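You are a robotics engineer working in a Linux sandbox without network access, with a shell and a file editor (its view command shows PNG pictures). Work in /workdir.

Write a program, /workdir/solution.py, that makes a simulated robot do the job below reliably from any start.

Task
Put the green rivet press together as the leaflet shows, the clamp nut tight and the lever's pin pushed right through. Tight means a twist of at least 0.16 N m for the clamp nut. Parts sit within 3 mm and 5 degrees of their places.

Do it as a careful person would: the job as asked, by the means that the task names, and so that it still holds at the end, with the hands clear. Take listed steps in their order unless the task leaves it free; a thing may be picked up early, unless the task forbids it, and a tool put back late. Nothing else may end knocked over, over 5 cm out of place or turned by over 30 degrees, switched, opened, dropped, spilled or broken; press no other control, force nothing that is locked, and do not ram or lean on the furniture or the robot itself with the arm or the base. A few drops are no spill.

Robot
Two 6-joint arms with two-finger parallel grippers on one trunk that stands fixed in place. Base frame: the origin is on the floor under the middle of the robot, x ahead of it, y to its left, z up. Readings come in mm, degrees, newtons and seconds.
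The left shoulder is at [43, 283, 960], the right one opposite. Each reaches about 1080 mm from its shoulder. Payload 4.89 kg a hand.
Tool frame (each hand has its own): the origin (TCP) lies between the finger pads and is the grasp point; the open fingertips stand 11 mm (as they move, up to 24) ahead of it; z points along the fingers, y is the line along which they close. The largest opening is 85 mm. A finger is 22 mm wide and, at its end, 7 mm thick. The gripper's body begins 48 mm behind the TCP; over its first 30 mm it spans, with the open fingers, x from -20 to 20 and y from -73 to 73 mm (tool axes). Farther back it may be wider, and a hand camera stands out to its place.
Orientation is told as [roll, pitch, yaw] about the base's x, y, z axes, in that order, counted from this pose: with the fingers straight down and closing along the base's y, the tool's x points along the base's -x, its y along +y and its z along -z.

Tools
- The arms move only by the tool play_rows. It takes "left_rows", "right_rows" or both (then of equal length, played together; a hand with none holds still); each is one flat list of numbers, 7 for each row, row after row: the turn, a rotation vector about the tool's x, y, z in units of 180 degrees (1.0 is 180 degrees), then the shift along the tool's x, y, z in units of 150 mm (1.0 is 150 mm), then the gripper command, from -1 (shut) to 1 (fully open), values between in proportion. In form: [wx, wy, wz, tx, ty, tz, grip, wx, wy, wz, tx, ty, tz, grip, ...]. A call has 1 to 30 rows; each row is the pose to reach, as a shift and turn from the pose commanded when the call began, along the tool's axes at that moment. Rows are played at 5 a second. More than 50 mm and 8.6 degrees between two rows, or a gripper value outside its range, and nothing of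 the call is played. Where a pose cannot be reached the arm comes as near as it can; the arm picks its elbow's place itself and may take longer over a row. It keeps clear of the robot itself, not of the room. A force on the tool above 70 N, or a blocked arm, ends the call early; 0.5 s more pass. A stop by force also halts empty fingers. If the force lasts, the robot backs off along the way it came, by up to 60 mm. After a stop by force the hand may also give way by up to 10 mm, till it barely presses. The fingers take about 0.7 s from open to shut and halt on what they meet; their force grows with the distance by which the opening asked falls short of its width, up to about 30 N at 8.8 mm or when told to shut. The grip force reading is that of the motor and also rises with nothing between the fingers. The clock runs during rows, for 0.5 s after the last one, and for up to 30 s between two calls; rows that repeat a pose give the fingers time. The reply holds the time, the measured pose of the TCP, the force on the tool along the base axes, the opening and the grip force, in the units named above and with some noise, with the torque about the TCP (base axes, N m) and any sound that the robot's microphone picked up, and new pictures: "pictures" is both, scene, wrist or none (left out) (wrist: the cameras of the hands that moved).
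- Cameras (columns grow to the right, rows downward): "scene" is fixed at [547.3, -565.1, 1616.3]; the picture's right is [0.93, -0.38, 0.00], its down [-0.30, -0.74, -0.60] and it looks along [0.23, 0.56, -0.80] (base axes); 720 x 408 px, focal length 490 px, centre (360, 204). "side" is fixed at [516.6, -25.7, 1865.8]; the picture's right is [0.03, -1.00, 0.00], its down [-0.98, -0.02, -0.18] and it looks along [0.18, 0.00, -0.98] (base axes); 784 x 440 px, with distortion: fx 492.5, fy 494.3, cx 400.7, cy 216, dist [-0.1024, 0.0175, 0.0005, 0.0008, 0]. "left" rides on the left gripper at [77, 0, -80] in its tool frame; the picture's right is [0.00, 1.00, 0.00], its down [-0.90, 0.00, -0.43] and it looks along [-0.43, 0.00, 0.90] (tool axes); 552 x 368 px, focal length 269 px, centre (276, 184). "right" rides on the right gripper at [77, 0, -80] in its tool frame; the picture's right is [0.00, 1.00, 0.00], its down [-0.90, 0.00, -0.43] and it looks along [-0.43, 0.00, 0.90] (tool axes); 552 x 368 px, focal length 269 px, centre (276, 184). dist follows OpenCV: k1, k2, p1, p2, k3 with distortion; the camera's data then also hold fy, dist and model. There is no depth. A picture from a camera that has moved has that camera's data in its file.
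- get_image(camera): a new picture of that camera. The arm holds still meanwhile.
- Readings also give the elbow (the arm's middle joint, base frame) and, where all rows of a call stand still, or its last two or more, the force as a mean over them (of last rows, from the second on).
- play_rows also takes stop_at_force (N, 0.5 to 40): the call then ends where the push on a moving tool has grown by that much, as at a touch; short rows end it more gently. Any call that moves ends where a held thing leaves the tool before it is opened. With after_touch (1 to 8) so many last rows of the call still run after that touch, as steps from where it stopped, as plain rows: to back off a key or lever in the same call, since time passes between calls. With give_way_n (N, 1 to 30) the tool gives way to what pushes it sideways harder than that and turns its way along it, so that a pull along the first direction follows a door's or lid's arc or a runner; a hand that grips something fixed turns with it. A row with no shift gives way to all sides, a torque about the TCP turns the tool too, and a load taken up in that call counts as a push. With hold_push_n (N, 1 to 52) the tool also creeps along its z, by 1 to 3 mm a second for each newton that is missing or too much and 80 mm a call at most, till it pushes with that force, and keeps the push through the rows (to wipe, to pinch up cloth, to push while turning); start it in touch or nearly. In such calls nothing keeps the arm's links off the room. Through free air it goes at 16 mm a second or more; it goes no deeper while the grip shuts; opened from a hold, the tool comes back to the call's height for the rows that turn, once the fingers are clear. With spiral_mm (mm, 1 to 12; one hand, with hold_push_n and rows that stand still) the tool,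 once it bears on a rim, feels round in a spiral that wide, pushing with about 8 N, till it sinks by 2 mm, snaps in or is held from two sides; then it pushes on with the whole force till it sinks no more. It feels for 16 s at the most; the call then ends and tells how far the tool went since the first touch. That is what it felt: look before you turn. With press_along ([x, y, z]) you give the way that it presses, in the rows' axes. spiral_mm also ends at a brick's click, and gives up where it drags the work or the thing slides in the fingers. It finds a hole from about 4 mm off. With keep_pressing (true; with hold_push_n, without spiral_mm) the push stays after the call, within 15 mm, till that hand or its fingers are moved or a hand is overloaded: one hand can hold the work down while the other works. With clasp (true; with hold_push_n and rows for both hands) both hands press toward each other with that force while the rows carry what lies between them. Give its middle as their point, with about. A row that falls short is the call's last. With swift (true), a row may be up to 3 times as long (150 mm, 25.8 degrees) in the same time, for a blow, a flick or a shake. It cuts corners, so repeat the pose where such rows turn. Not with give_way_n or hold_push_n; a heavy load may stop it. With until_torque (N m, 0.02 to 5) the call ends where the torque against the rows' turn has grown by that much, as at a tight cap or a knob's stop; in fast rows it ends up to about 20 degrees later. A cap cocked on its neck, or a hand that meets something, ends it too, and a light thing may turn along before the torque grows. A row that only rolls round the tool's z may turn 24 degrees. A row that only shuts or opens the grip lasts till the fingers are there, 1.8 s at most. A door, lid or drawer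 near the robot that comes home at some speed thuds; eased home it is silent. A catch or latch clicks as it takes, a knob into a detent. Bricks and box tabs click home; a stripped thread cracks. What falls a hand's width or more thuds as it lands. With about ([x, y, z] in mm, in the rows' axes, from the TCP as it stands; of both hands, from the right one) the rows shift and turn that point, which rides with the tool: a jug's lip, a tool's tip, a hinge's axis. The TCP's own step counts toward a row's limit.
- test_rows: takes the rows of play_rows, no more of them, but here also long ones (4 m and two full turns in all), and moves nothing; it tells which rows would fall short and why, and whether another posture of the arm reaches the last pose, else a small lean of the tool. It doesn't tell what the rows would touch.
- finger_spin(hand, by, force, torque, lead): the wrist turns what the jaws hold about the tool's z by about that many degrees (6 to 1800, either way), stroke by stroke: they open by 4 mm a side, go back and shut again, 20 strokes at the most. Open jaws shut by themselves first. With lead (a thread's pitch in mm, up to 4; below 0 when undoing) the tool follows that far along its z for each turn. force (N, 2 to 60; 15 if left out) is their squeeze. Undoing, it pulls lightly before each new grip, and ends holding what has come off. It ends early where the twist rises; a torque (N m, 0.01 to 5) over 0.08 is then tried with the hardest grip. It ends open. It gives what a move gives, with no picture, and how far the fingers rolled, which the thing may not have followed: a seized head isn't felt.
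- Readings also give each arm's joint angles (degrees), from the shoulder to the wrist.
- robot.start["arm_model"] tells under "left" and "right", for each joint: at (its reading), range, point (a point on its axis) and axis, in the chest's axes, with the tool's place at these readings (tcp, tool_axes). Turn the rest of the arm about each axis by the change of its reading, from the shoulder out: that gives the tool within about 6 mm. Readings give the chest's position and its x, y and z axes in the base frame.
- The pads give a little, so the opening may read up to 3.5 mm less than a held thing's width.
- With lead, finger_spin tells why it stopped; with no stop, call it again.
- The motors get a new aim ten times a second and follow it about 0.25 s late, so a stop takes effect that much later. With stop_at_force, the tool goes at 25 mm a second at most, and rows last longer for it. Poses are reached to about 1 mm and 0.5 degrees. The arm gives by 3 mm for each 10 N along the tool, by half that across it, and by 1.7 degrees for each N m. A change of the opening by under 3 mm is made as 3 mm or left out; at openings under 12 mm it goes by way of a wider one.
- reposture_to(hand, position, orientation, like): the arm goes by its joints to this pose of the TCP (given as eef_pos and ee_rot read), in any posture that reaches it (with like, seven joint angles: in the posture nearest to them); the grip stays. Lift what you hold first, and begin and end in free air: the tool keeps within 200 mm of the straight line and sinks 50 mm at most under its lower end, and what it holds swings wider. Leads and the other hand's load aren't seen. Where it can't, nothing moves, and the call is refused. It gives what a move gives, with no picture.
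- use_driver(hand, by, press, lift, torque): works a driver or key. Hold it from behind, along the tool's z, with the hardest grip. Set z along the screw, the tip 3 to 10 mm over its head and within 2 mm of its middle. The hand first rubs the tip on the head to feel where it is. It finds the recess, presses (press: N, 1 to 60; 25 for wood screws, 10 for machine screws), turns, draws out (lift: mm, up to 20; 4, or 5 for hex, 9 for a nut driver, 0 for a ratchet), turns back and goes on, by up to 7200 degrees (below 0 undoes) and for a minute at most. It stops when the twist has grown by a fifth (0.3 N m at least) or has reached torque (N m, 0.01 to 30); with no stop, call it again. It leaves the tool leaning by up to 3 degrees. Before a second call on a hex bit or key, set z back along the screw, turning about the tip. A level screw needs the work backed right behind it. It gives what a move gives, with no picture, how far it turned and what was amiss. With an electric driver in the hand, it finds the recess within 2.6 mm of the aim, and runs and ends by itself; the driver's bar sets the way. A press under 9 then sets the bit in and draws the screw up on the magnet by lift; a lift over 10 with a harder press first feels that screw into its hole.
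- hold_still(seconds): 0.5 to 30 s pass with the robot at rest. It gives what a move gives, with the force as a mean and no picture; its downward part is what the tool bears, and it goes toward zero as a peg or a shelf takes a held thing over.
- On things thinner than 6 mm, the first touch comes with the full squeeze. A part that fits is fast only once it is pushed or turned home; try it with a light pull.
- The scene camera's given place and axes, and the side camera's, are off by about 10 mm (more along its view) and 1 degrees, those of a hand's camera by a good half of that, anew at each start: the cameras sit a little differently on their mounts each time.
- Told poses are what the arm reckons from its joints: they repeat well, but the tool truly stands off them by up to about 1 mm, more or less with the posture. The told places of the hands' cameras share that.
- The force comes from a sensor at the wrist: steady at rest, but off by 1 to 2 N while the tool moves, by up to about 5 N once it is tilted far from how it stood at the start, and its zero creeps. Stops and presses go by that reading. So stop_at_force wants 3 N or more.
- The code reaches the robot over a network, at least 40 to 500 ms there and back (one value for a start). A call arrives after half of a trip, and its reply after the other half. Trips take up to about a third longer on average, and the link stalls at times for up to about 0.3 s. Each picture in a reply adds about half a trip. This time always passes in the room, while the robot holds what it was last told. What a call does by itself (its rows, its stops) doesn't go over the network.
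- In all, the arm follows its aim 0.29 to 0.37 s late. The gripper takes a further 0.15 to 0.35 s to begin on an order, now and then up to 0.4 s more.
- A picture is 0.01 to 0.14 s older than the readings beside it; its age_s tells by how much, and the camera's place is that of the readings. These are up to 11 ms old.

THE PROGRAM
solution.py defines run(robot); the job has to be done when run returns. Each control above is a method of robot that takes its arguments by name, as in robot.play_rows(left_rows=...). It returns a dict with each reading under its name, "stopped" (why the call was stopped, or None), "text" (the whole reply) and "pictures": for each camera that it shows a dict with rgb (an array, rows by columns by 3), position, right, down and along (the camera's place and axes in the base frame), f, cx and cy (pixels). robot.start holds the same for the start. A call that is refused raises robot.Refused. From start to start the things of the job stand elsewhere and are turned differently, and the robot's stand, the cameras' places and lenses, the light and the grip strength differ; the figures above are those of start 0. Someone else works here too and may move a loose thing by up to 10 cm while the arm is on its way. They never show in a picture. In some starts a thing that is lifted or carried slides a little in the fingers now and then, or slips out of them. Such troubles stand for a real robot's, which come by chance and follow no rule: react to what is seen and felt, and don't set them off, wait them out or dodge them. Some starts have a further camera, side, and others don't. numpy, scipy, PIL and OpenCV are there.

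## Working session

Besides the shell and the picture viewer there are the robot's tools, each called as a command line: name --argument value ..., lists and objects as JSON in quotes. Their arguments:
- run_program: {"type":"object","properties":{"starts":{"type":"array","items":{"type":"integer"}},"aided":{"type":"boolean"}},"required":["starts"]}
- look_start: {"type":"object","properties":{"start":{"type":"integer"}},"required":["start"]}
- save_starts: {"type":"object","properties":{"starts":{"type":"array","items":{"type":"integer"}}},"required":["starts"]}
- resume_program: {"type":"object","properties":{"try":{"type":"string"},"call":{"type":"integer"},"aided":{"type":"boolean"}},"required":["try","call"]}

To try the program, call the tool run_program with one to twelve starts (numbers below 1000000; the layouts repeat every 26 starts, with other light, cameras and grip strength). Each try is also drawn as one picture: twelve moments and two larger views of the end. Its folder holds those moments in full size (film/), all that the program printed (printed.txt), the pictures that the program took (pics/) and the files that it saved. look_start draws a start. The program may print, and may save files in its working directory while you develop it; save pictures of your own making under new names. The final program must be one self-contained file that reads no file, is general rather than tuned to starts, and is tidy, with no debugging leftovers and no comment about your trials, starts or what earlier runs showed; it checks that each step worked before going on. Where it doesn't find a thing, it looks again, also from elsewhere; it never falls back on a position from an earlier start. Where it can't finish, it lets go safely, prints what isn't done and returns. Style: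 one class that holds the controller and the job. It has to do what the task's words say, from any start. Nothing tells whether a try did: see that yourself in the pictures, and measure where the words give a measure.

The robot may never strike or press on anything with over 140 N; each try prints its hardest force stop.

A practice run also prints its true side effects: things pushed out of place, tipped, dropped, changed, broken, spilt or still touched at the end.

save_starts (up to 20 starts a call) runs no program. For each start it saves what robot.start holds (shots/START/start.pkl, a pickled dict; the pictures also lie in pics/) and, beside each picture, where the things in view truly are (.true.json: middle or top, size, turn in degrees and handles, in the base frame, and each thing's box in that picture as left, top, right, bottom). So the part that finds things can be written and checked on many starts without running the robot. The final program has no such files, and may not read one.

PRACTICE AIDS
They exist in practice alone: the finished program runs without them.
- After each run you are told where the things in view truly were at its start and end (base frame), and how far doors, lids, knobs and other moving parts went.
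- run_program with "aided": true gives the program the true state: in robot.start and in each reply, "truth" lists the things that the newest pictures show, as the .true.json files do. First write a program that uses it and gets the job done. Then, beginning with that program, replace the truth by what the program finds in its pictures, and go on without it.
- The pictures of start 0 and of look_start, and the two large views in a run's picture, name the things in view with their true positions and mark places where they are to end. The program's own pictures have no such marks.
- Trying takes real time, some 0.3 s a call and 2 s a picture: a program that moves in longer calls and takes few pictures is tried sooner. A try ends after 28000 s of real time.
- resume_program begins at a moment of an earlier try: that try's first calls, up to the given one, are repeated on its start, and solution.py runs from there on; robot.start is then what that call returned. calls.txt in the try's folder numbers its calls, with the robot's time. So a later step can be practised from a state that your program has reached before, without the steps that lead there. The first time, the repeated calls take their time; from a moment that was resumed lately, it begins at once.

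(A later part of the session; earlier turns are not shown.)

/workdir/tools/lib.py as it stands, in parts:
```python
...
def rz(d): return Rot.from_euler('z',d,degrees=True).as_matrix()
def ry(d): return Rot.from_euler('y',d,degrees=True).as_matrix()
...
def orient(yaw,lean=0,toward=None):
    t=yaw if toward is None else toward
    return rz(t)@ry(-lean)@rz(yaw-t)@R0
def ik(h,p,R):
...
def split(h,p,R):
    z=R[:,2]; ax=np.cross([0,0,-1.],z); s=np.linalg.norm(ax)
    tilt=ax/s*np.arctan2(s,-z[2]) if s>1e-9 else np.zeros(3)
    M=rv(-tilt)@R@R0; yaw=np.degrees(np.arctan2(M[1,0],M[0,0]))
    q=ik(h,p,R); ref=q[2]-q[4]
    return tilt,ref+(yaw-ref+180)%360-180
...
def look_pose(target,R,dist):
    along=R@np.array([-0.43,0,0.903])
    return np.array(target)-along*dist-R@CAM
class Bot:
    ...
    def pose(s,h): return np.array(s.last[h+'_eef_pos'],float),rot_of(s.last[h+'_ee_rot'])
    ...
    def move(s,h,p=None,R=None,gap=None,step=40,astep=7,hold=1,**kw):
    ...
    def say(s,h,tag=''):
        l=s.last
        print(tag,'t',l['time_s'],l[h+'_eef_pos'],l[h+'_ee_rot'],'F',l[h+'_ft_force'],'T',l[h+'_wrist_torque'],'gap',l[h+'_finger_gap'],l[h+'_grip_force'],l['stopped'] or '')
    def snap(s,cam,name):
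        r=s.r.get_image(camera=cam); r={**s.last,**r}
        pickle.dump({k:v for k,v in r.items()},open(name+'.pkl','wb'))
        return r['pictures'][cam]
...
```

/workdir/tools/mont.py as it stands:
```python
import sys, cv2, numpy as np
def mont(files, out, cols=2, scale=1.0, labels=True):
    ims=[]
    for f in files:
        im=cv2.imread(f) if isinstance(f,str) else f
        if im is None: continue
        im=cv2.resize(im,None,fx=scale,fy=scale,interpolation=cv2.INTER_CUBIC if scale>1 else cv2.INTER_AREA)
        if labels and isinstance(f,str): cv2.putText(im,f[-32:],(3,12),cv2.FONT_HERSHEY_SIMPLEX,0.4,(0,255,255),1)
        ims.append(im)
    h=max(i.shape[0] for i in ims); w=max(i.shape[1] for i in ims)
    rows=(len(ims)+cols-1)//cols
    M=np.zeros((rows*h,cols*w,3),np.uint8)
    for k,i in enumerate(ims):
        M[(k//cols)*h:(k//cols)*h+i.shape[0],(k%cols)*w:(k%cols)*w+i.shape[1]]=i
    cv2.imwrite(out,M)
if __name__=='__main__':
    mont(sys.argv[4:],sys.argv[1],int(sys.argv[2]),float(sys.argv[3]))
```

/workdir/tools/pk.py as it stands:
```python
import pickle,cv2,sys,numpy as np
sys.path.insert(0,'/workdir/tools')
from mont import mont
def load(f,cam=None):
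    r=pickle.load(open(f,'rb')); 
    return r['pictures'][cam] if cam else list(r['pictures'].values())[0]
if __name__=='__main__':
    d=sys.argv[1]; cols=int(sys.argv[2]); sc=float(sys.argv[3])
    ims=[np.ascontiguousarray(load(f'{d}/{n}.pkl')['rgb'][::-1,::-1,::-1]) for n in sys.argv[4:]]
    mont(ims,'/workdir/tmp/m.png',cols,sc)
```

View /workdir/tmp/a0.png

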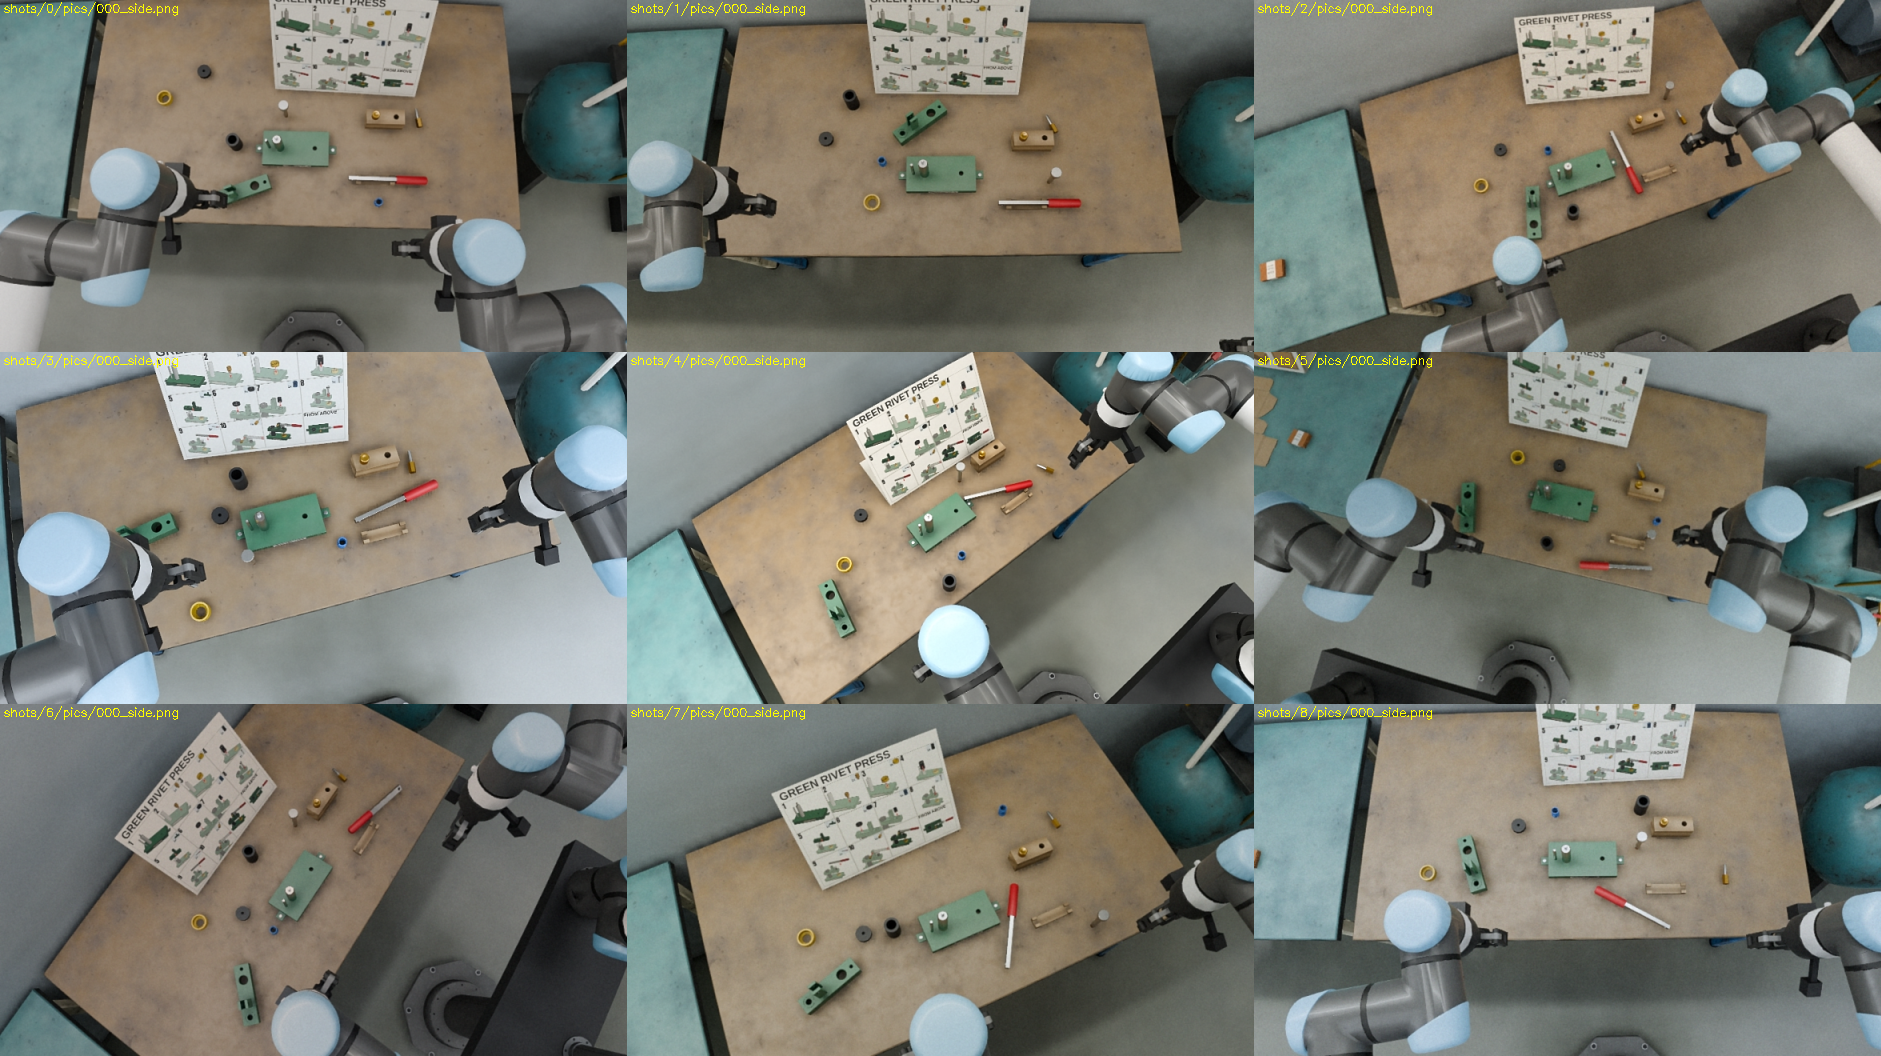

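View /workdir/tmp/a1.png

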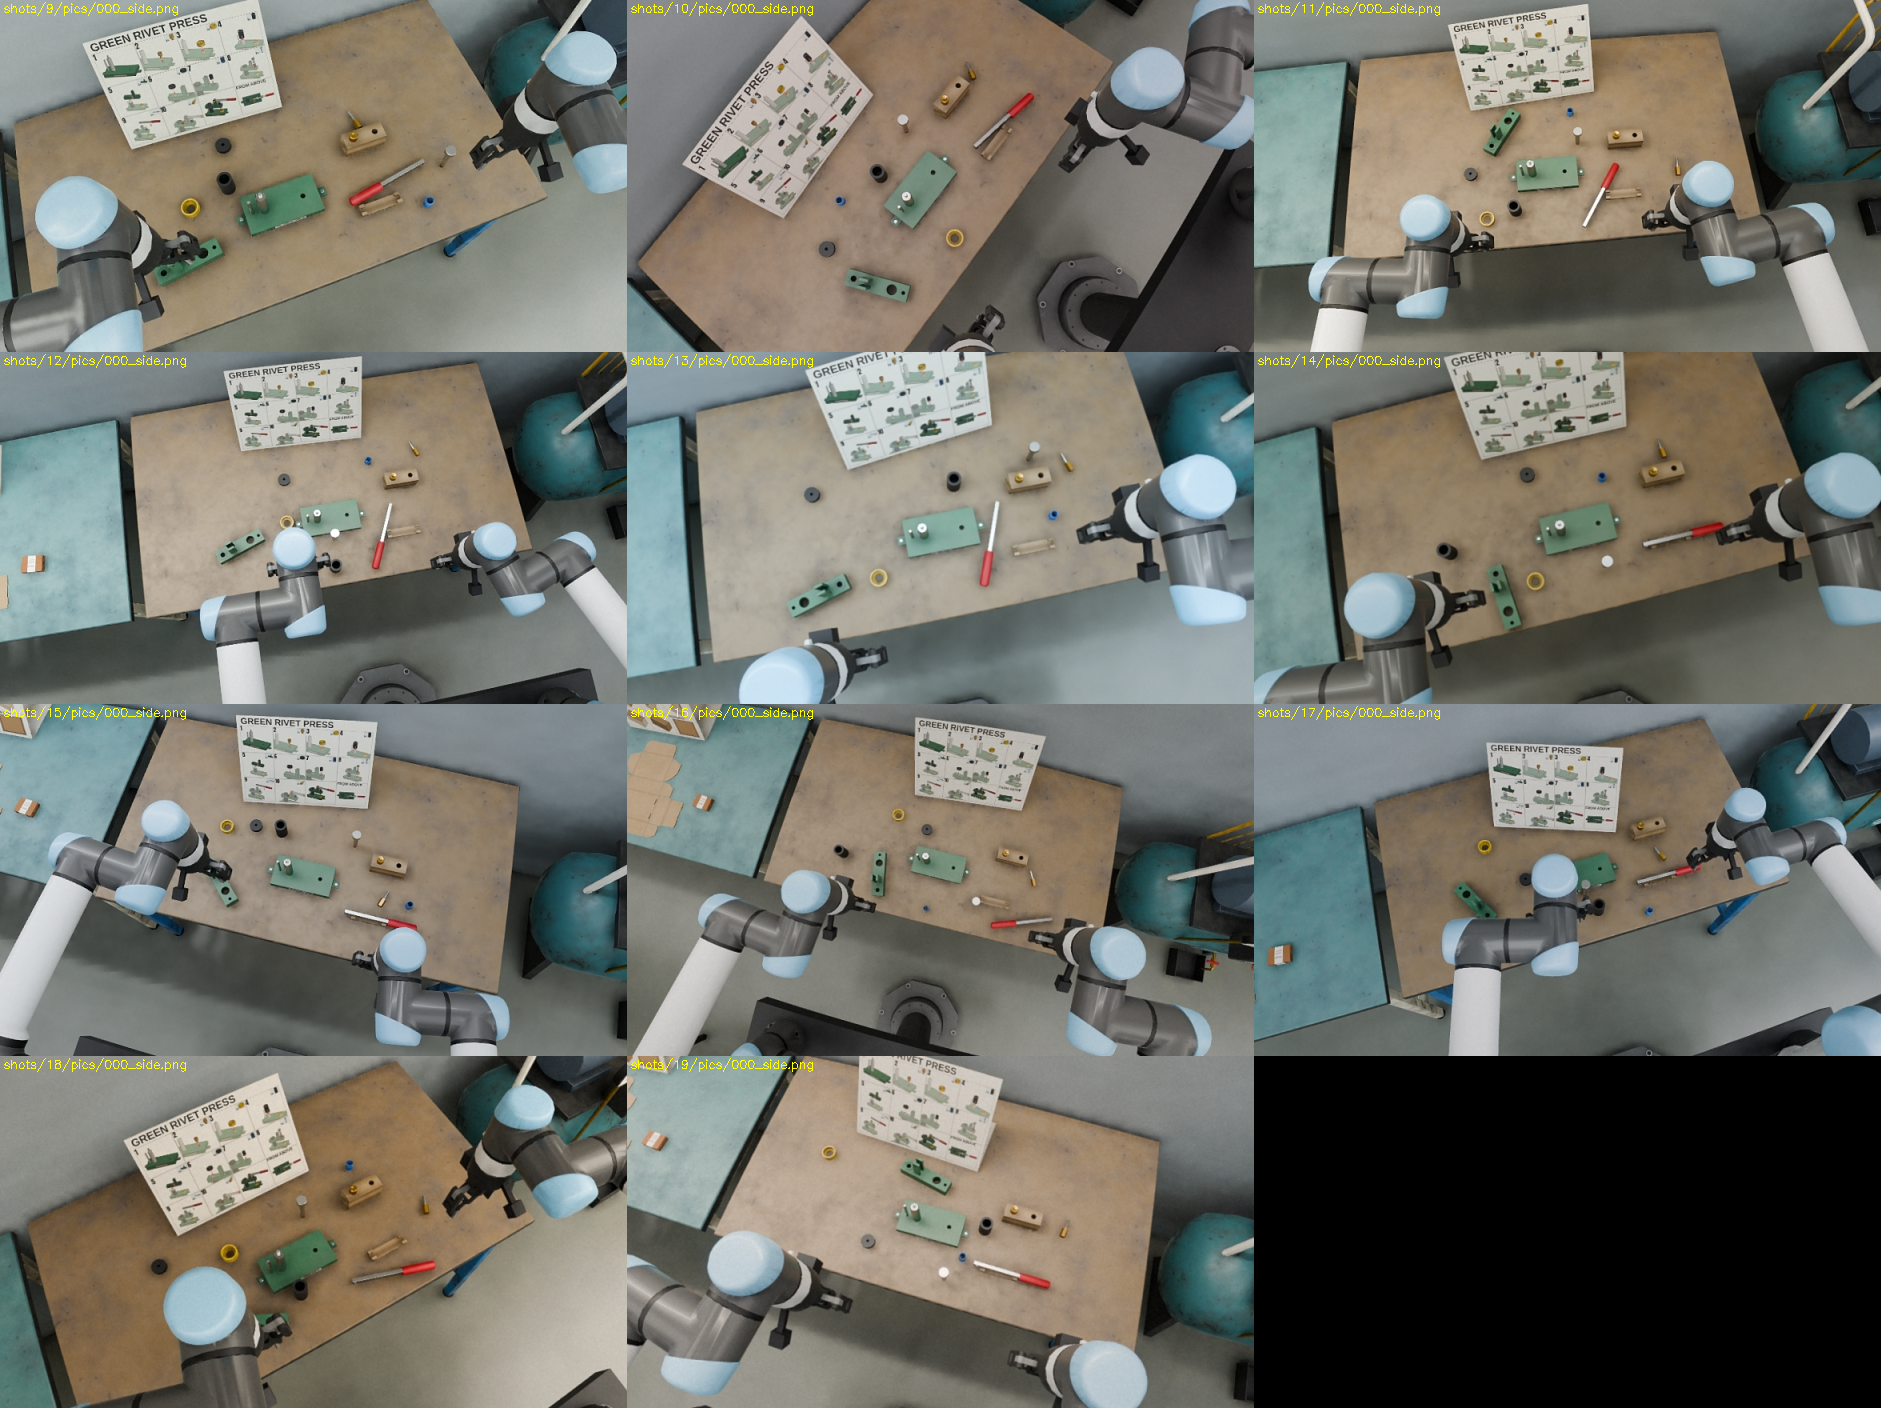

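```bash
cd /workdir && ls runs/017_start0 && tail -5 runs/017_start0/calls.txt && python3 tools/pk.py runs/017_start0 3 1.1 leverheld leverabove leverabove_r leverdown pinbefore pinin; python3 - <<'E'
import pickle
for s in range(20):
    r=pickle.load(open(f'/workdir/shots/{s}/start.pkl','rb'))
    print(s,r['left_eef_pos'],r['left_ee_rot'],r['right_eef_pos'],r['right_ee_rot'],r['left_finger_gap'],r['chest position'])
E
```

```text
calls.txt
film.png
leverabove.pkl
leverabove_r.pkl
leverdown.pkl
leverheld.pkl
pinbefore.pkl
pinin.pkl
printed.txt
solution.py
345 670.7 s get_image
346 672.5 s play_rows
347 672.6 s get_image
348 672.9 s get_image
349 673.2 s get_image
0 [589.8, 220.5, 1112.3] [-0.1, 0.1, 0.1] [514.1, -223.3, 1119.9] [0.1, -0.1, 0.0] 85.1 [-0.0, -0.1, 960.0]
1 [661.4, 374.7, 1107.1] [0.0, 0.0, 0.0] [400.6, -598.6, 1037.0] [0.0, 0.0, -0.1] 85.1 [0.0, 0.0, 959.9]
2 [484.2, 281.9, 1103.9] [0.0, 0.0, 0.0] [646.9, -212.4, 1084.4] [0.0, 0.0, 0.0] 85.1 [-0.0, -0.1, 960.0]
3 [635.9, 347.2, 1129.2] [0.0, 0.0, 0.0] [614.8, -213.3, 1065.6] [0.0, 0.0, 0.1] 85.1 [0.1, 0.1, 960.1]
4 [514.2, 223.0, 1097.3] [0.0, 0.0, 0.0] [662.4, -288.0, 1079.9] [0.0, 0.0, 0.1] 85.2 [0.0, -0.1, 960.1]
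5 [547.6, 119.7, 1102.5] [0.1, 0.0, 0.0] [662.4, -391.6, 1082.8] [-0.1, 0.0, 0.0] 85.2 [0.0, -0.0, 960.1]
6 [582.3, 247.7, 1100.9] [-0.1, -0.1, 0.0] [524.3, -196.7, 1138.5] [0.0, 0.1, 0.0] 85.1 [0.1, -0.1, 960.0]
7 [520.4, 208.0, 1102.2] [0.1, 0.2, 0.0] [555.4, -263.5, 1045.1] [0.0, 0.0, 0.0] 85.1 [-0.0, 0.2, 960.0]
8 [535.5, 374.5, 1072.2] [-0.1, -0.1, 0.2] [523.3, -200.1, 1085.3] [0.2, 0.2, -0.1] 85.1 [0.0, 0.1, 960.0]
9 [634.3, 238.3, 1099.8] [-0.1, 0.0, 0.0] [618.0, -375.1, 1092.9] [-0.1, 0.0, 0.0] 85.2 [0.1, 0.0, 959.9]
10 [518.3, 300.5, 1140.0] [0.0, 0.0, 0.0] [549.6, -111.6, 1063.5] [0.0, -0.1, 0.0] 85.3 [0.0, -0.0, 959.8]
11 [506.2, 240.5, 1098.9] [0.0, 0.0, 0.0] [514.7, -221.5, 1122.8] [0.1, 0.0, 0.1] 85.1 [0.0, -0.1, 960.2]
12 [590.1, 278.3, 1122.0] [0.0, 0.0, 0.1] [547.5, -119.7, 1051.1] [0.1, 0.0, 0.0] 85.3 [-0.0, 0.0, 960.0]
13 [537.5, 158.7, 1128.6] [0.0, 0.0, 0.0] [659.1, -331.4, 1106.3] [0.0, 0.0, 0.0] 85.1 [0.2, 0.0, 960.1]
14 [642.8, 231.9, 1038.2] [0.0, 0.0, 0.0] [641.0, -326.3, 1083.4] [0.0, 0.0, 0.0] 85.2 [0.1, 0.1, 959.9]
15 [626.0, 235.7, 1121.7] [0.0, 0.0, 0.0] [517.5, -214.6, 1060.3] [0.0, 0.1, 0.0] 85.2 [-0.0, 0.0, 959.9]
16 [579.6, 233.5, 1051.0] [0.0, 0.0, 0.0] [604.2, -284.2, 1120.7] [0.0, 0.0, 0.0] 85.3 [0.0, -0.2, 960.1]
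17 [541.7, 143.0, 1136.2] [0.0, 0.0, 0.0] [615.3, -284.2, 1040.2] [0.0, 0.1, -0.1] 85.0 [0.2, 0.1, 960.0]
18 [539.7, 150.1, 1138.1] [0.0, 0.0, 0.0] [610.0, -364.3, 1065.3] [-0.1, -0.1, 0.0] 85.3 [-0.0, -0.0, 960.1]
19 [519.5, 210.1, 1124.8] [0.0, 0.1, -0.1] [515.8, -218.7, 1122.4] [0.2, -0.1, 0.1] 85.3 [0.0, -0.1, 960.1]
```

View /workdir/tmp/m.png

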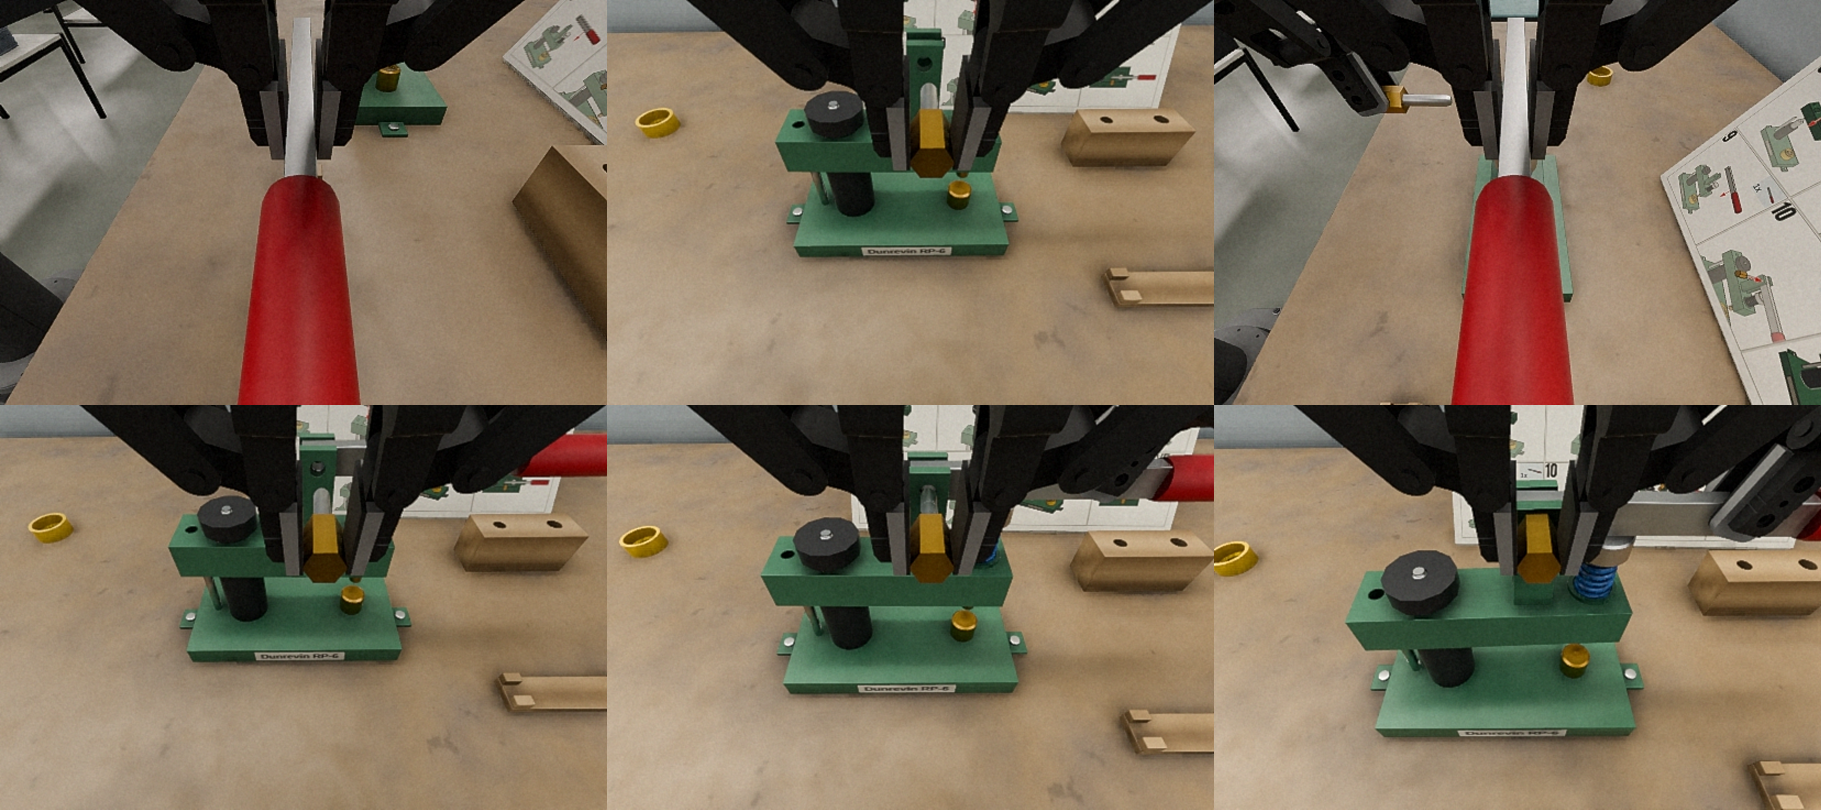

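```bash
cd /workdir && cat tools/lib.py > solution.py && cat >> solution.py <<'E'
def run(robot):
    z=[0,0,0,0,0,0,-1]
    robot.start=robot.play_rows(left_rows=z,right_rows=z)
    b=Bot(robot)
    def tr(tag):
        T=robot.get_image(camera='side')['truth']+robot.get_image(camera='left')['truth']
        T={t['name'].split()[-1]:(t['centre'],t['yaw'],t['tilt']) for t in T}
        print(tag,{k:T.get(k) for k in('head','ram','lever','pin')})
    b.say('left'); b.say('right'); tr('start')
    h='left'; p,R=b.cmd[h]
    for k in (2,4,6):
        b.move(h,p+[k,0,0],hold=3); b.say(h,f'push{k}')
    tr('pushed')
    b.move(h,p+[-1,0,0],hold=3); b.say(h,'back'); tr('back')
    b.move(h,gap=32,hold=4); b.say(h,'open')
    b.move(h,p+[-60,0,30],hold=1); tr('left away'); b.snap('left','away')
    h='right'; p,R=b.cmd[h]
    for k in (1,2,3,4,5):
        b.move(h,p+[-k,0,0],hold=3); b.say(h,f'pull{k}'); tr(f'pull{k}')
    b.move(h,p,hold=3); b.say(h,'centre'); tr('centre')
    b.move(h,gap=30,hold=5); b.say(h,'open'); tr('open')
    b.move(h,p+[0,0,80],hold=3); tr('up'); b.snap('left','end_l'); b.snap('right','end_r')
    robot.hold_still(seconds=5); tr('later')
E
```

```text
(no output)
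```

resume_program --try "runs/017_start0" --call 349 --aided true

```text
start 0: the program ran to its end; ended at 713 s after 45 calls; force stops 0; side effects: none; picture: runs/018_start0/film.png
truly, at the start (base frame, mm): brass rivet die middle [880.0, -170.0, 793.0], turned -90.0 degrees; die guard middle [939.0, 460.0, 749.0], turned 9.0 degrees; column collar middle [800.0, 231.0, 770.0], turned -59.0 degrees; press head middle [663.0, 202.0, 786.0], turned 111.0 degrees; return spring middle [640.0, -183.0, 755.0], turned 106.0 degrees; press ram middle [892.0, 88.0, 787.0], turned -140.0 degrees; press lever middle [705.0, -210.0, 758.0], turned -90.0 degrees; pivot pin middle [894.0, -302.0, 748.0], turned -79.0 degrees; clamp nut middle [1026.0, 346.0, 748.0], turned 59.0 degrees
truly, at the end (base frame, mm): brass rivet die middle [790.0, 0.0, 763.0], turned -85.0 degrees; die guard middle [943.0, 388.0, 749.0], turned 7.0 degrees; column collar middle [790.0, 100.0, 790.0], turned -60.0 degrees; press head middle [790.0, 60.0, 866.0], turned -91.0 degrees; return spring middle [789.0, -1.0, 864.0], turned 156.0 degrees; press ram middle [789.0, 0.0, 844.0], turned 150.0 degrees; press lever middle [789.0, -68.0, 897.0], turned -90.0 degrees; pivot pin middle [779.0, 35.0, 901.0], turned -90.0 degrees; clamp nut middle [790.0, 100.0, 858.0], turned -16.0 degrees; leaflet middle [1064.0, -89.0, 873.0], turned -92.0 degrees
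 866.0], -89.0, 1), 'ram': ([791.0, -1.0, 844.0], 151.0, 1), 'lever': ([790.0, -67.0, 901.0], -90.0, 0), 'pin': ([781.0, 36.0, 901.0], -89.0, 90)}
pull1 t 688.9 [788.9, -59.5, 919.6] [-0.2, -15.1, 89.8] F [1.6, 0.8, -3.8] T [0.03, 0.04, -0.11] gap 9.9 30.1 
pull1 {'head': ([790.0, 60.0, 866.0], -90.0, 1), 'ram': ([790.0, -1.0, 844.0], 151.0, 1), 'lever': ([789.0, -67.0, 901.0], -90.0, 0), 'pin': ([780.0, 35.0, 901.0], -89.0, 90)}
pull2 t 691.0 [788.2, -58.8, 919.6] [-0.2, -15.1, 89.8] F [2.0, -0.3, -3.8] T [0.08, 0.04, -0.1] gap 9.9 29.9 
pull2 {'head': ([790.0, 60.0, 866.0], -90.0, 1), 'ram': ([789.0, -1.0, 844.0], 150.0, 1), 'lever': ([788.0, -67.0, 901.0], -90.0, 0), 'pin': ([779.0, 36.0, 901.0], -89.0, 90)}
pull3 t 693.2 [787.3, -59.2, 919.9] [-0.2, -15.1, 89.7] F [2.2, 0.9, -4.0] T [0.04, 0.0, -0.19] gap 9.9 29.5 
pull3 {'head': ([789.0, 60.0, 866.0], -91.0, 1), 'ram': ([788.0, -1.0, 844.0], 150.0, 1), 'lever': ([787.0, -67.0, 901.0], -91.0, 0), 'pin': ([778.0, 36.0, 901.0], -89.0, 90)}
pull4 t 695.5 [786.5, -59.4, 919.7] [-0.2, -15.1, 89.6] F [2.9, 2.0, -4.1] T [0.0, 0.0, -0.27] gap 9.9 29.9 
pull4 {'head': ([789.0, 60.0, 866.0], -91.0, 1), 'ram': ([788.0, -1.0, 844.0], 149.0, 1), 'lever': ([786.0, -67.0, 901.0], -91.0, 0), 'pin': ([778.0, 36.0, 901.0], -90.0, 90)}
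pull5 t 697.6 [785.1, -59.3, 920.0] [-0.3, -15.0, 89.5] F [3.3, 1.8, -4.6] T [-0.06, -0.07, -0.36] gap 9.9 29.5 
pull5 {'head': ([788.0, 60.0, 866.0], -92.0, 1), 'ram': ([786.0, -1.0, 844.0], 149.0, 1), 'lever': ([785.0, -67.0, 902.0], -91.0, 0), 'pin': ([777.0, 36.0, 901.0], -90.0, 90)}
centre t 699.8 [789.9, -59.5, 919.1] [-0.1, -15.1, 90.1] F [-0.7, 0.0, -3.6] T [0.03, 0.0, 0.05] gap 9.9 29.4 
centre {'head': ([790.0, 60.0, 866.0], -90.0, 1), 'ram': ([789.0, -1.0, 844.0], 150.0, 1), 'lever': ([790.0, -67.0, 901.0], -90.0, 0), 'pin': ([780.0, 36.0, 900.0], -90.0, 91)}
open t 703.0 [789.9, -59.6, 920.2] [-0.1, -15.1, 90.1] F [0.6, 0.3, -1.1] T [0.03, 0.06, -0.03] gap 30.4 0.1 
open {'head': ([790.0, 60.0, 866.0], -91.0, 1), 'ram': ([789.0, 0.0, 844.0], 150.0, 2), 'lever': ([789.0, -68.0, 897.0], -90.0, 3), 'pin': ([779.0, 35.0, 901.0], -90.0, 90)}
up {'head': ([790.0, 60.0, 866.0], -91.0, 1), 'ram': ([789.0, 0.0, 844.0], 150.0, 2), 'lever': ([789.0, -68.0, 897.0], -90.0, 3), 'pin': ([779.0, 35.0, 901.0], -90.0, 90)}
later {'head': ([790.0, 60.0, 866.0], -91.0, 1), 'ram': ([789.0, 0.0, 844.0], 150.0, 2), 'lever': ([789.0, -68.0, 897.0], -90.0, 3), 'pin': ([779.0, 35.0, 901.0], -90.0, 90)}
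```

```bash
cd /workdir; head -14 runs/018_start0/printed.txt | cut -c1-260; python3 tools/pk.py runs/018_start0 3 1.1 away end_l end_r
```

```text
 t 674.4 [757.4, 37.1, 923.2] [0.0, -14.7, -0.1] F [-9.4, -1.6, -0.2] T [0.28, 0.23, 0.08] gap 17.9 30.0 
 t 674.4 [791.2, -58.9, 919.7] [-0.4, -15.2, 89.3] F [5.3, 1.3, -4.1] T [0.11, -0.08, -0.46] gap 9.9 29.8 
start {'head': ([792.0, 61.0, 866.0], -88.0, 1), 'ram': ([794.0, 0.0, 844.0], 153.0, 1), 'lever': ([791.0, -66.0, 901.0], -91.0, 0), 'pin': ([783.0, 36.0, 901.0], -90.0, 89)}
push2 t 676.5 [757.7, 36.9, 923.4] [0.0, -14.4, -0.1] F [-13.6, -0.7, -1.0] T [0.24, 0.32, 0.08] gap 17.9 30.2 
push4 t 678.1 [758.1, 36.6, 923.2] [0.0, -14.3, -0.1] F [-16.9, -2.2, 0.5] T [0.28, 0.47, 0.09] gap 17.9 30.0 
push6 t 679.7 [760.0, 36.4, 923.1] [0.0, -14.1, -0.1] F [-19.1, -1.6, -0.8] T [0.22, 0.51, 0.11] gap 17.9 30.2 
pushed {'head': ([792.0, 61.0, 866.0], -88.0, 1), 'ram': ([794.0, 0.0, 844.0], 153.0, 1), 'lever': ([791.0, -66.0, 902.0], -91.0, 0), 'pin': ([783.0, 36.0, 901.0], -89.0, 89)}
back t 682.0 [758.3, 36.9, 923.0] [-0.1, -15.0, -0.2] F [-1.2, -3.5, -2.6] T [0.17, 0.14, -0.01] gap 17.9 30.0 
back {'head': ([792.0, 61.0, 866.0], -88.0, 1), 'ram': ([793.0, -1.0, 844.0], 152.0, 1), 'lever': ([790.0, -66.0, 901.0], -91.0, 0), 'pin': ([782.0, 37.0, 901.0], -89.0, 90)}
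open t 684.9 [758.6, 38.0, 923.7] [-0.1, -15.0, -0.2] F [0.6, -1.1, -0.7] T [0.18, 0.06, 0.02] gap 31.5 0.1 
left away {'head': ([791.0, 61.0, 866.0], -89.0, 1), 'ram': ([791.0, -1.0, 844.0], 151.0, 1), 'lever': ([790.0, -67.0, 901.0], -90.0, 0), 'pin': ([781.0, 36.0, 901.0], -89.0, 90)}
pull1 t 688.9 [788.9, -59.5, 919.6] [-0.2, -15.1, 89.8] F [1.6, 0.8, -3.8] T [0.03, 0.04, -0.11] gap 9.9 30.1 
pull1 {'head': ([790.0, 60.0, 866.0], -90.0, 1), 'ram': ([790.0, -1.0, 844.0], 151.0, 1), 'lever': ([789.0, -67.0, 901.0], -90.0, 0), 'pin': ([780.0, 35.0, 901.0], -89.0, 90)}
pull2 t 691.0 [788.2, -58.8, 919.6] [-0.2, -15.1, 89.8] F [2.0, -0.3, -3.8] T [0.08, 0.04, -0.1] gap 9.9 29.9 
```

View /workdir/tmp/m.png

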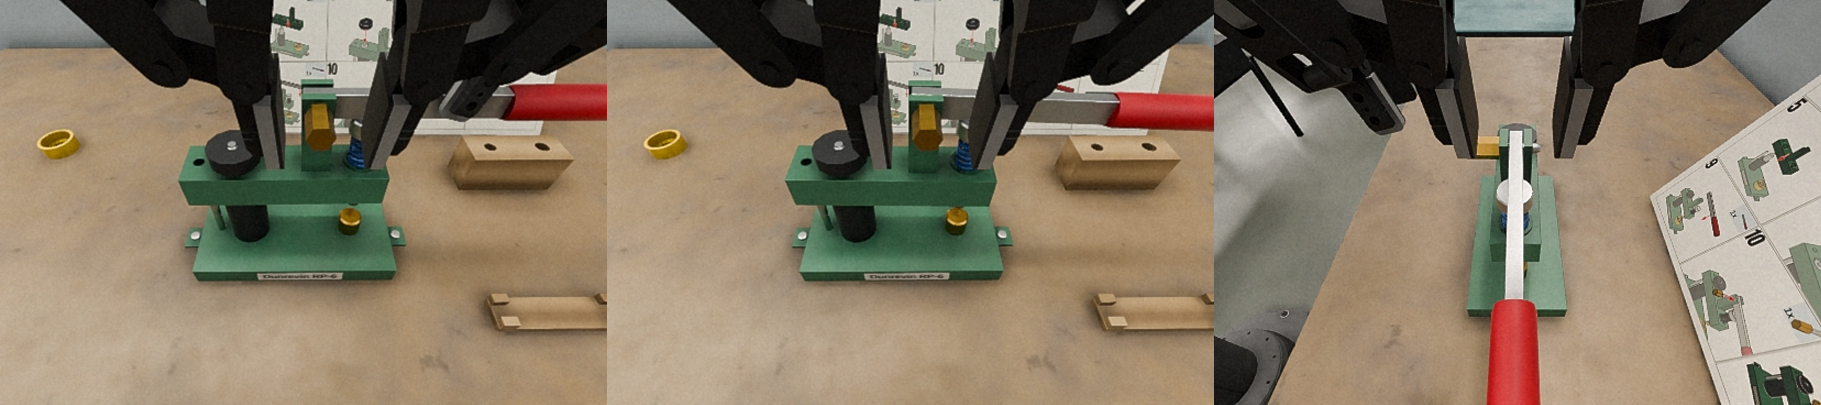

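View /workdir/runs/018_start0/film.png

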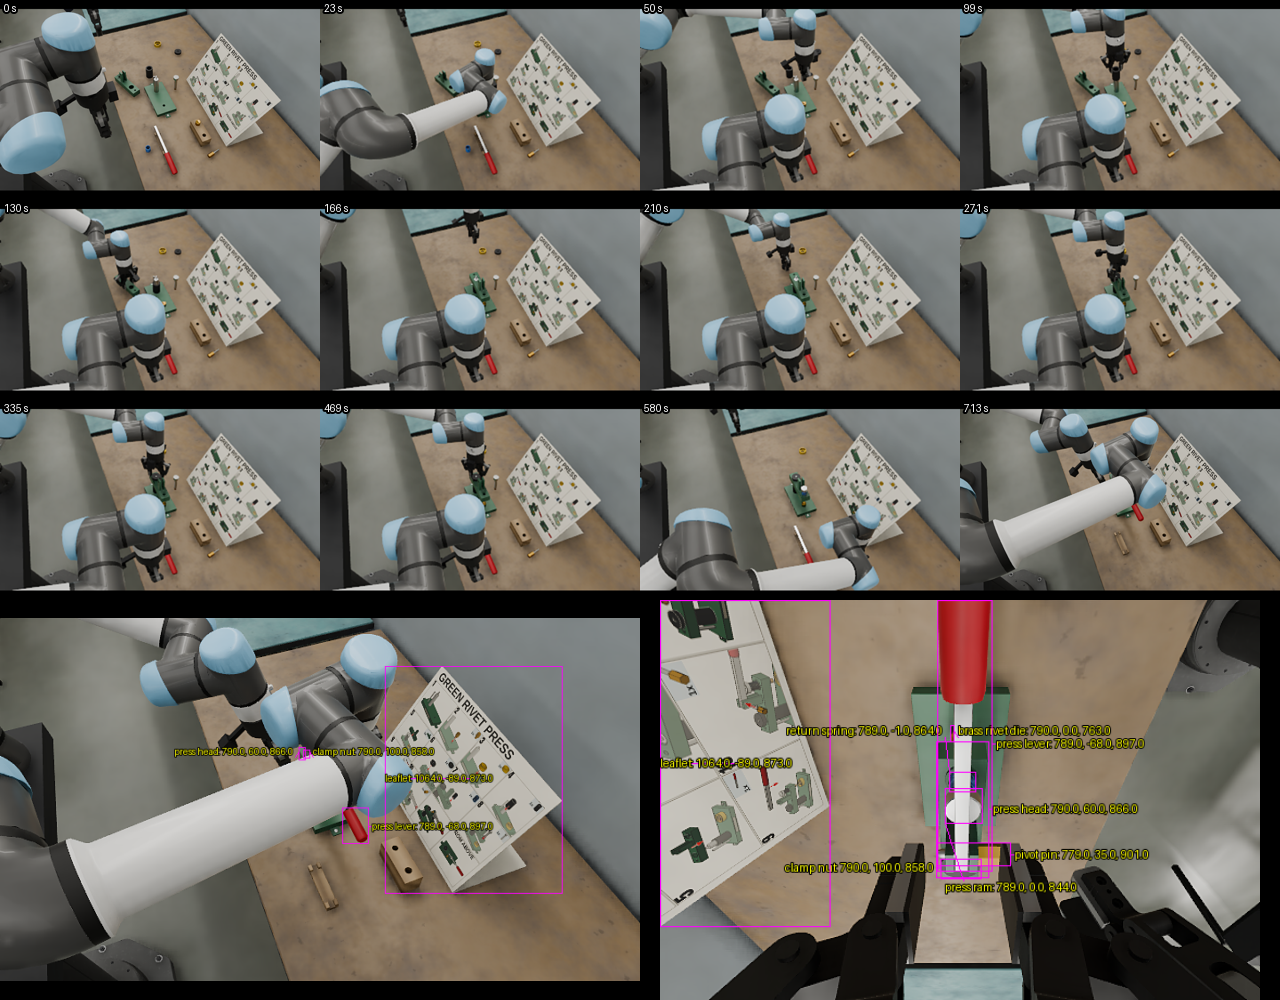

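```bash
cd /workdir
cat tools/lib.py > solution.py && cat >> solution.py <<'E'
def run(robot):
    b=Bot(robot); data=[]; rng=np.random.default_rng(int(robot.start['left_eef_pos'][0]*10))
    T={t['name'].split()[-1]:t for t in robot.start['truth']}
    def snap(h,tag):
        r=robot.get_image(camera=h); p=dict(r['pictures'][h]); p['rgb']=cv2.imencode('.png',p['rgb'])[1]
        data.append(dict(tag=tag,h=h,pic=p,truth=r['truth'],gap=b.last[h+'_finger_gap'],pose=b.pose(h)))
        T.update({t['name'].split()[-1]:t for t in r['truth']})
    def goto(h,p,R,gap=85):
        z=max(p[2],b.cmd[h][0][2],930)
        q=b.cmd[h][0]
        while q[2]<min(z,930)-1:
            try: b.move(h,[q[0],q[1],930],hold=0)
            except AssertionError: b.move(h,[q[0]-50,q[1],930],hold=0)
            q=b.cmd[h][0]
        if p[2]<900: b.move(h,[p[0]-30,p[1],930],R,gap=gap,hold=0,step=48,astep=8)
        b.move(h,p,R,gap=gap,hold=2,step=48,astep=8)
    def az(h,p): return np.degrees(np.arctan2(p[1]-(420 if h=='left' else -420),p[0]-60))
    def viewp(h,tgt,yaw,lean,dist,zmin=905):
        for extra in (0,10,20,30,40):
            R=rz(az(h,tgt))@ry(-extra)@rz(-az(h,tgt))@orient(yaw,lean)
            d=dist
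            while look_pose(tgt,R,d)[2]<zmin: d+=5
            p=look_pose(tgt,R,d)
            if ik(h,p,R)[0]<795 and abs(ik(h,p,R)[4])<170: return p,R
    PARK={'left':[520,430,1080],'right':[520,-430,1080]}
    goto('left',[690,400,1090],orient(0)); snap('left','over')
    goto('right',[690,-250,1090],orient(0)); snap('right','over')
    goto('right',[850,-320,1030],orient(90)); snap('right','over')
    goto('left',[850,400,1030],orient(-90)); snap('left','over')
    col=np.array(T['die']['centre'])+[-90,270,0]; tgt=np.array([col[0],col[1]-45,770])
    goto('right',PARK['right'],orient(0))
    for h in('left','right'):
        a=az(h,tgt)
        for dy,lean in((-150,0),(-75,-5),(0,25),(75,-15),(150,0)):
            v=viewp(h,tgt,a+dy,lean,230)
            if v is None: print('no view',h,dy); continue
            try: goto(h,*v); snap(h,'cal')
            except AssertionError as e: print('fail',h,dy,e)
        for n,t in list(T.items()):
            if n=='leaflet' or (t['centre'][1]>0)!=(h=='left'): continue
            c=np.array(T[n]['centre'],float); c[2]=T[n]['foot_top_z'][1]+50
            yaw=az(h,c)+rng.uniform(-70,70)
            if n=='lever': yaw=az(h,c)+(t['yaw']-az(h,c)+90)%180-90
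            for lean in (0,10,20,30,40):
                R=orient(yaw,lean,az(h,c))
                if ik(h,c+[0,0,40],R)[0]<800: break
            try: goto(h,c,R); snap(h,n)
            except AssertionError as e: print('fail',n,e)
        goto(h,PARK[h],orient(0))
    pickle.dump(dict(col=col,views=data),open('survey.pkl','wb'))
E
```

```text
(no output)
```

run_program --starts '[0,1,5,6]' --aided true

```text
start 0: the program ran to its end; ended at 133 s after 78 calls; force stops 0; side effects: none; picture: runs/019_start0/film.png
truly, at the start (base frame, mm): brass rivet die middle [880.0, -170.0, 793.0], turned -90.0 degrees; die guard middle [939.0, 460.0, 749.0], turned 9.0 degrees; column collar middle [800.0, 231.0, 770.0], turned -59.0 degrees; press head middle [663.0, 202.0, 786.0], turned 111.0 degrees; return spring middle [640.0, -183.0, 755.0], turned 106.0 degrees; press ram middle [892.0, 88.0, 787.0], turned -140.0 degrees; press lever middle [705.0, -210.0, 758.0], turned -90.0 degrees; pivot pin middle [894.0, -302.0, 748.0], turned -79.0 degrees; clamp nut middle [1026.0, 346.0, 748.0], turned 59.0 degrees
truly, at the end (base frame, mm): brass rivet die middle [880.0, -170.0, 793.0], turned -90.0 degrees; die guard middle [841.0, 456.0, 749.0], turned 12.0 degrees; column collar middle [800.0, 231.0, 770.0], turned -59.0 degrees; press head middle [663.0, 202.0, 786.0], turned 111.0 degrees; return spring middle [640.0, -183.0, 755.0], turned 106.0 degrees; press ram middle [892.0, 88.0, 787.0], turned -140.0 degrees; press lever middle [705.0, -210.0, 758.0], turned -90.0 degrees; pivot pin middle [894.0, -302.0, 748.0], turned -79.0 degrees; clamp nut middle [1026.0, 346.0, 748.0], turned 59.0 degrees

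start 1: the program ran to its end; ended at 153 s after 78 calls; force stops 0; side effects: none; picture: runs/019_start1/film.png
truly, at the start (base frame, mm): brass rivet die middle [930.0, -220.0, 793.0], turned -90.0 degrees; die guard middle [762.0, 192.0, 749.0], turned -65.0 degrees; column collar middle [1058.0, 261.0, 770.0], turned 147.0 degrees; press head middle [992.0, 64.0, 786.0], turned 127.0 degrees; return spring middle [876.0, 168.0, 755.0], turned 89.0 degrees; press ram middle [818.0, -293.0, 787.0], turned -124.0 degrees; press lever middle [755.0, -260.0, 758.0], turned -90.0 degrees; pivot pin middle [989.0, -311.0, 748.0], turned -67.0 degrees; clamp nut middle [948.0, 332.0, 748.0], turned -11.0 degrees
truly, at the end (base frame, mm): brass rivet die middle [930.0, -220.0, 793.0], turned -90.0 degrees; die guard middle [762.0, 192.0, 749.0], turned -65.0 degrees; column collar middle [1058.0, 261.0, 770.0], turned 147.0 degrees; press head middle [992.0, 64.0, 786.0], turned 127.0 degrees; return spring middle [876.0, 168.0, 755.0], turned 89.0 degrees; press ram middle [818.0, -293.0, 787.0], turned -124.0 degrees; press lever middle [755.0, -260.0, 758.0], turned -90.0 degrees; pivot pin middle [989.0, -311.0, 748.0], turned -67.0 degrees; clamp nut middle [948.0, 332.0, 748.0], turned -11.0 degrees

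start 5: the program ran to its end; ended at 134 s after 78 calls; force stops 0; side effects: none; picture: runs/019_start5/film.png
truly, at the start (base frame, mm): brass rivet die middle [880.0, -270.0, 793.0], turned -90.0 degrees; die guard middle [905.0, 139.0, 749.0], turned -94.0 degrees; column collar middle [639.0, -32.0, 770.0], turned 152.0 degrees; press head middle [697.0, 249.0, 786.0], turned -165.0 degrees; return spring middle [791.0, -355.0, 755.0], turned 54.0 degrees; press ram middle [727.0, -331.0, 787.0], turned 54.0 degrees; press lever middle [620.0, -255.0, 751.0], turned 100.0 degrees; pivot pin middle [953.0, -273.0, 748.0], turned -60.0 degrees; clamp nut middle [907.0, -5.0, 748.0], turned 115.0 degrees
truly, at the end (base frame, mm): brass rivet die middle [880.0, -270.0, 793.0], turned -90.0 degrees; die guard middle [972.0, 191.0, 749.0], turned -96.0 degrees; column collar middle [639.0, -32.0, 770.0], turned 152.0 degrees; press head middle [697.0, 249.0, 786.0], turned -165.0 degrees; return spring middle [791.0, -355.0, 755.0], turned 54.0 degrees; press ram middle [727.0, -331.0, 787.0], turned 54.0 degrees; press lever middle [620.0, -255.0, 751.0], turned 100.0 degrees; pivot pin middle [953.0, -273.0, 748.0], turned -60.0 degrees; clamp nut middle [907.0, -5.0, 748.0], turned 115.0 degrees

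start 6: the program ran to its end; ended at 119 s after 77 calls; force stops 0; side effects: none; picture: runs/019_start6/film.png
truly, at the start (base frame, mm): brass rivet die middle [880.0, -220.0, 793.0], turned -90.0 degrees; die guard middle [976.0, 256.0, 749.0], turned -73.0 degrees; column collar middle [964.0, 11.0, 770.0], turned 148.0 degrees; press head middle [744.0, 342.0, 786.0], turned 136.0 degrees; return spring middle [781.0, 157.0, 755.0], turned -45.0 degrees; press ram middle [911.0, -145.0, 787.0], turned 178.0 degrees; press lever middle [730.0, -323.0, 751.0], turned 76.0 degrees; pivot pin middle [890.0, -365.0, 748.0], turned -104.0 degrees; clamp nut middle [885.0, 166.0, 748.0], turned 111.0 degrees
truly, at the end (base frame, mm): brass rivet die middle [880.0, -220.0, 793.0], turned -90.0 degrees; die guard middle [976.0, 256.0, 749.0], turned -73.0 degrees; column collar middle [964.0, 11.0, 770.0], turned 148.0 degrees; press head middle [744.0, 342.0, 786.0], turned 136.0 degrees; return spring middle [781.0, 157.0, 755.0], turned -45.0 degrees; press ram middle [911.0, -145.0, 787.0], turned 178.0 degrees; press lever middle [730.0, -323.0, 751.0], turned 76.0 degrees; pivot pin middle [890.0, -365.0, 748.0], turned -104.0 degrees; clamp nut middle [885.0, 166.0, 748.0], turned 111.0 degrees
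```

```bash
cd /workdir; ls runs | tail -5
```

```text
018_start0
019_start0
019_start1
019_start5
019_start6
```

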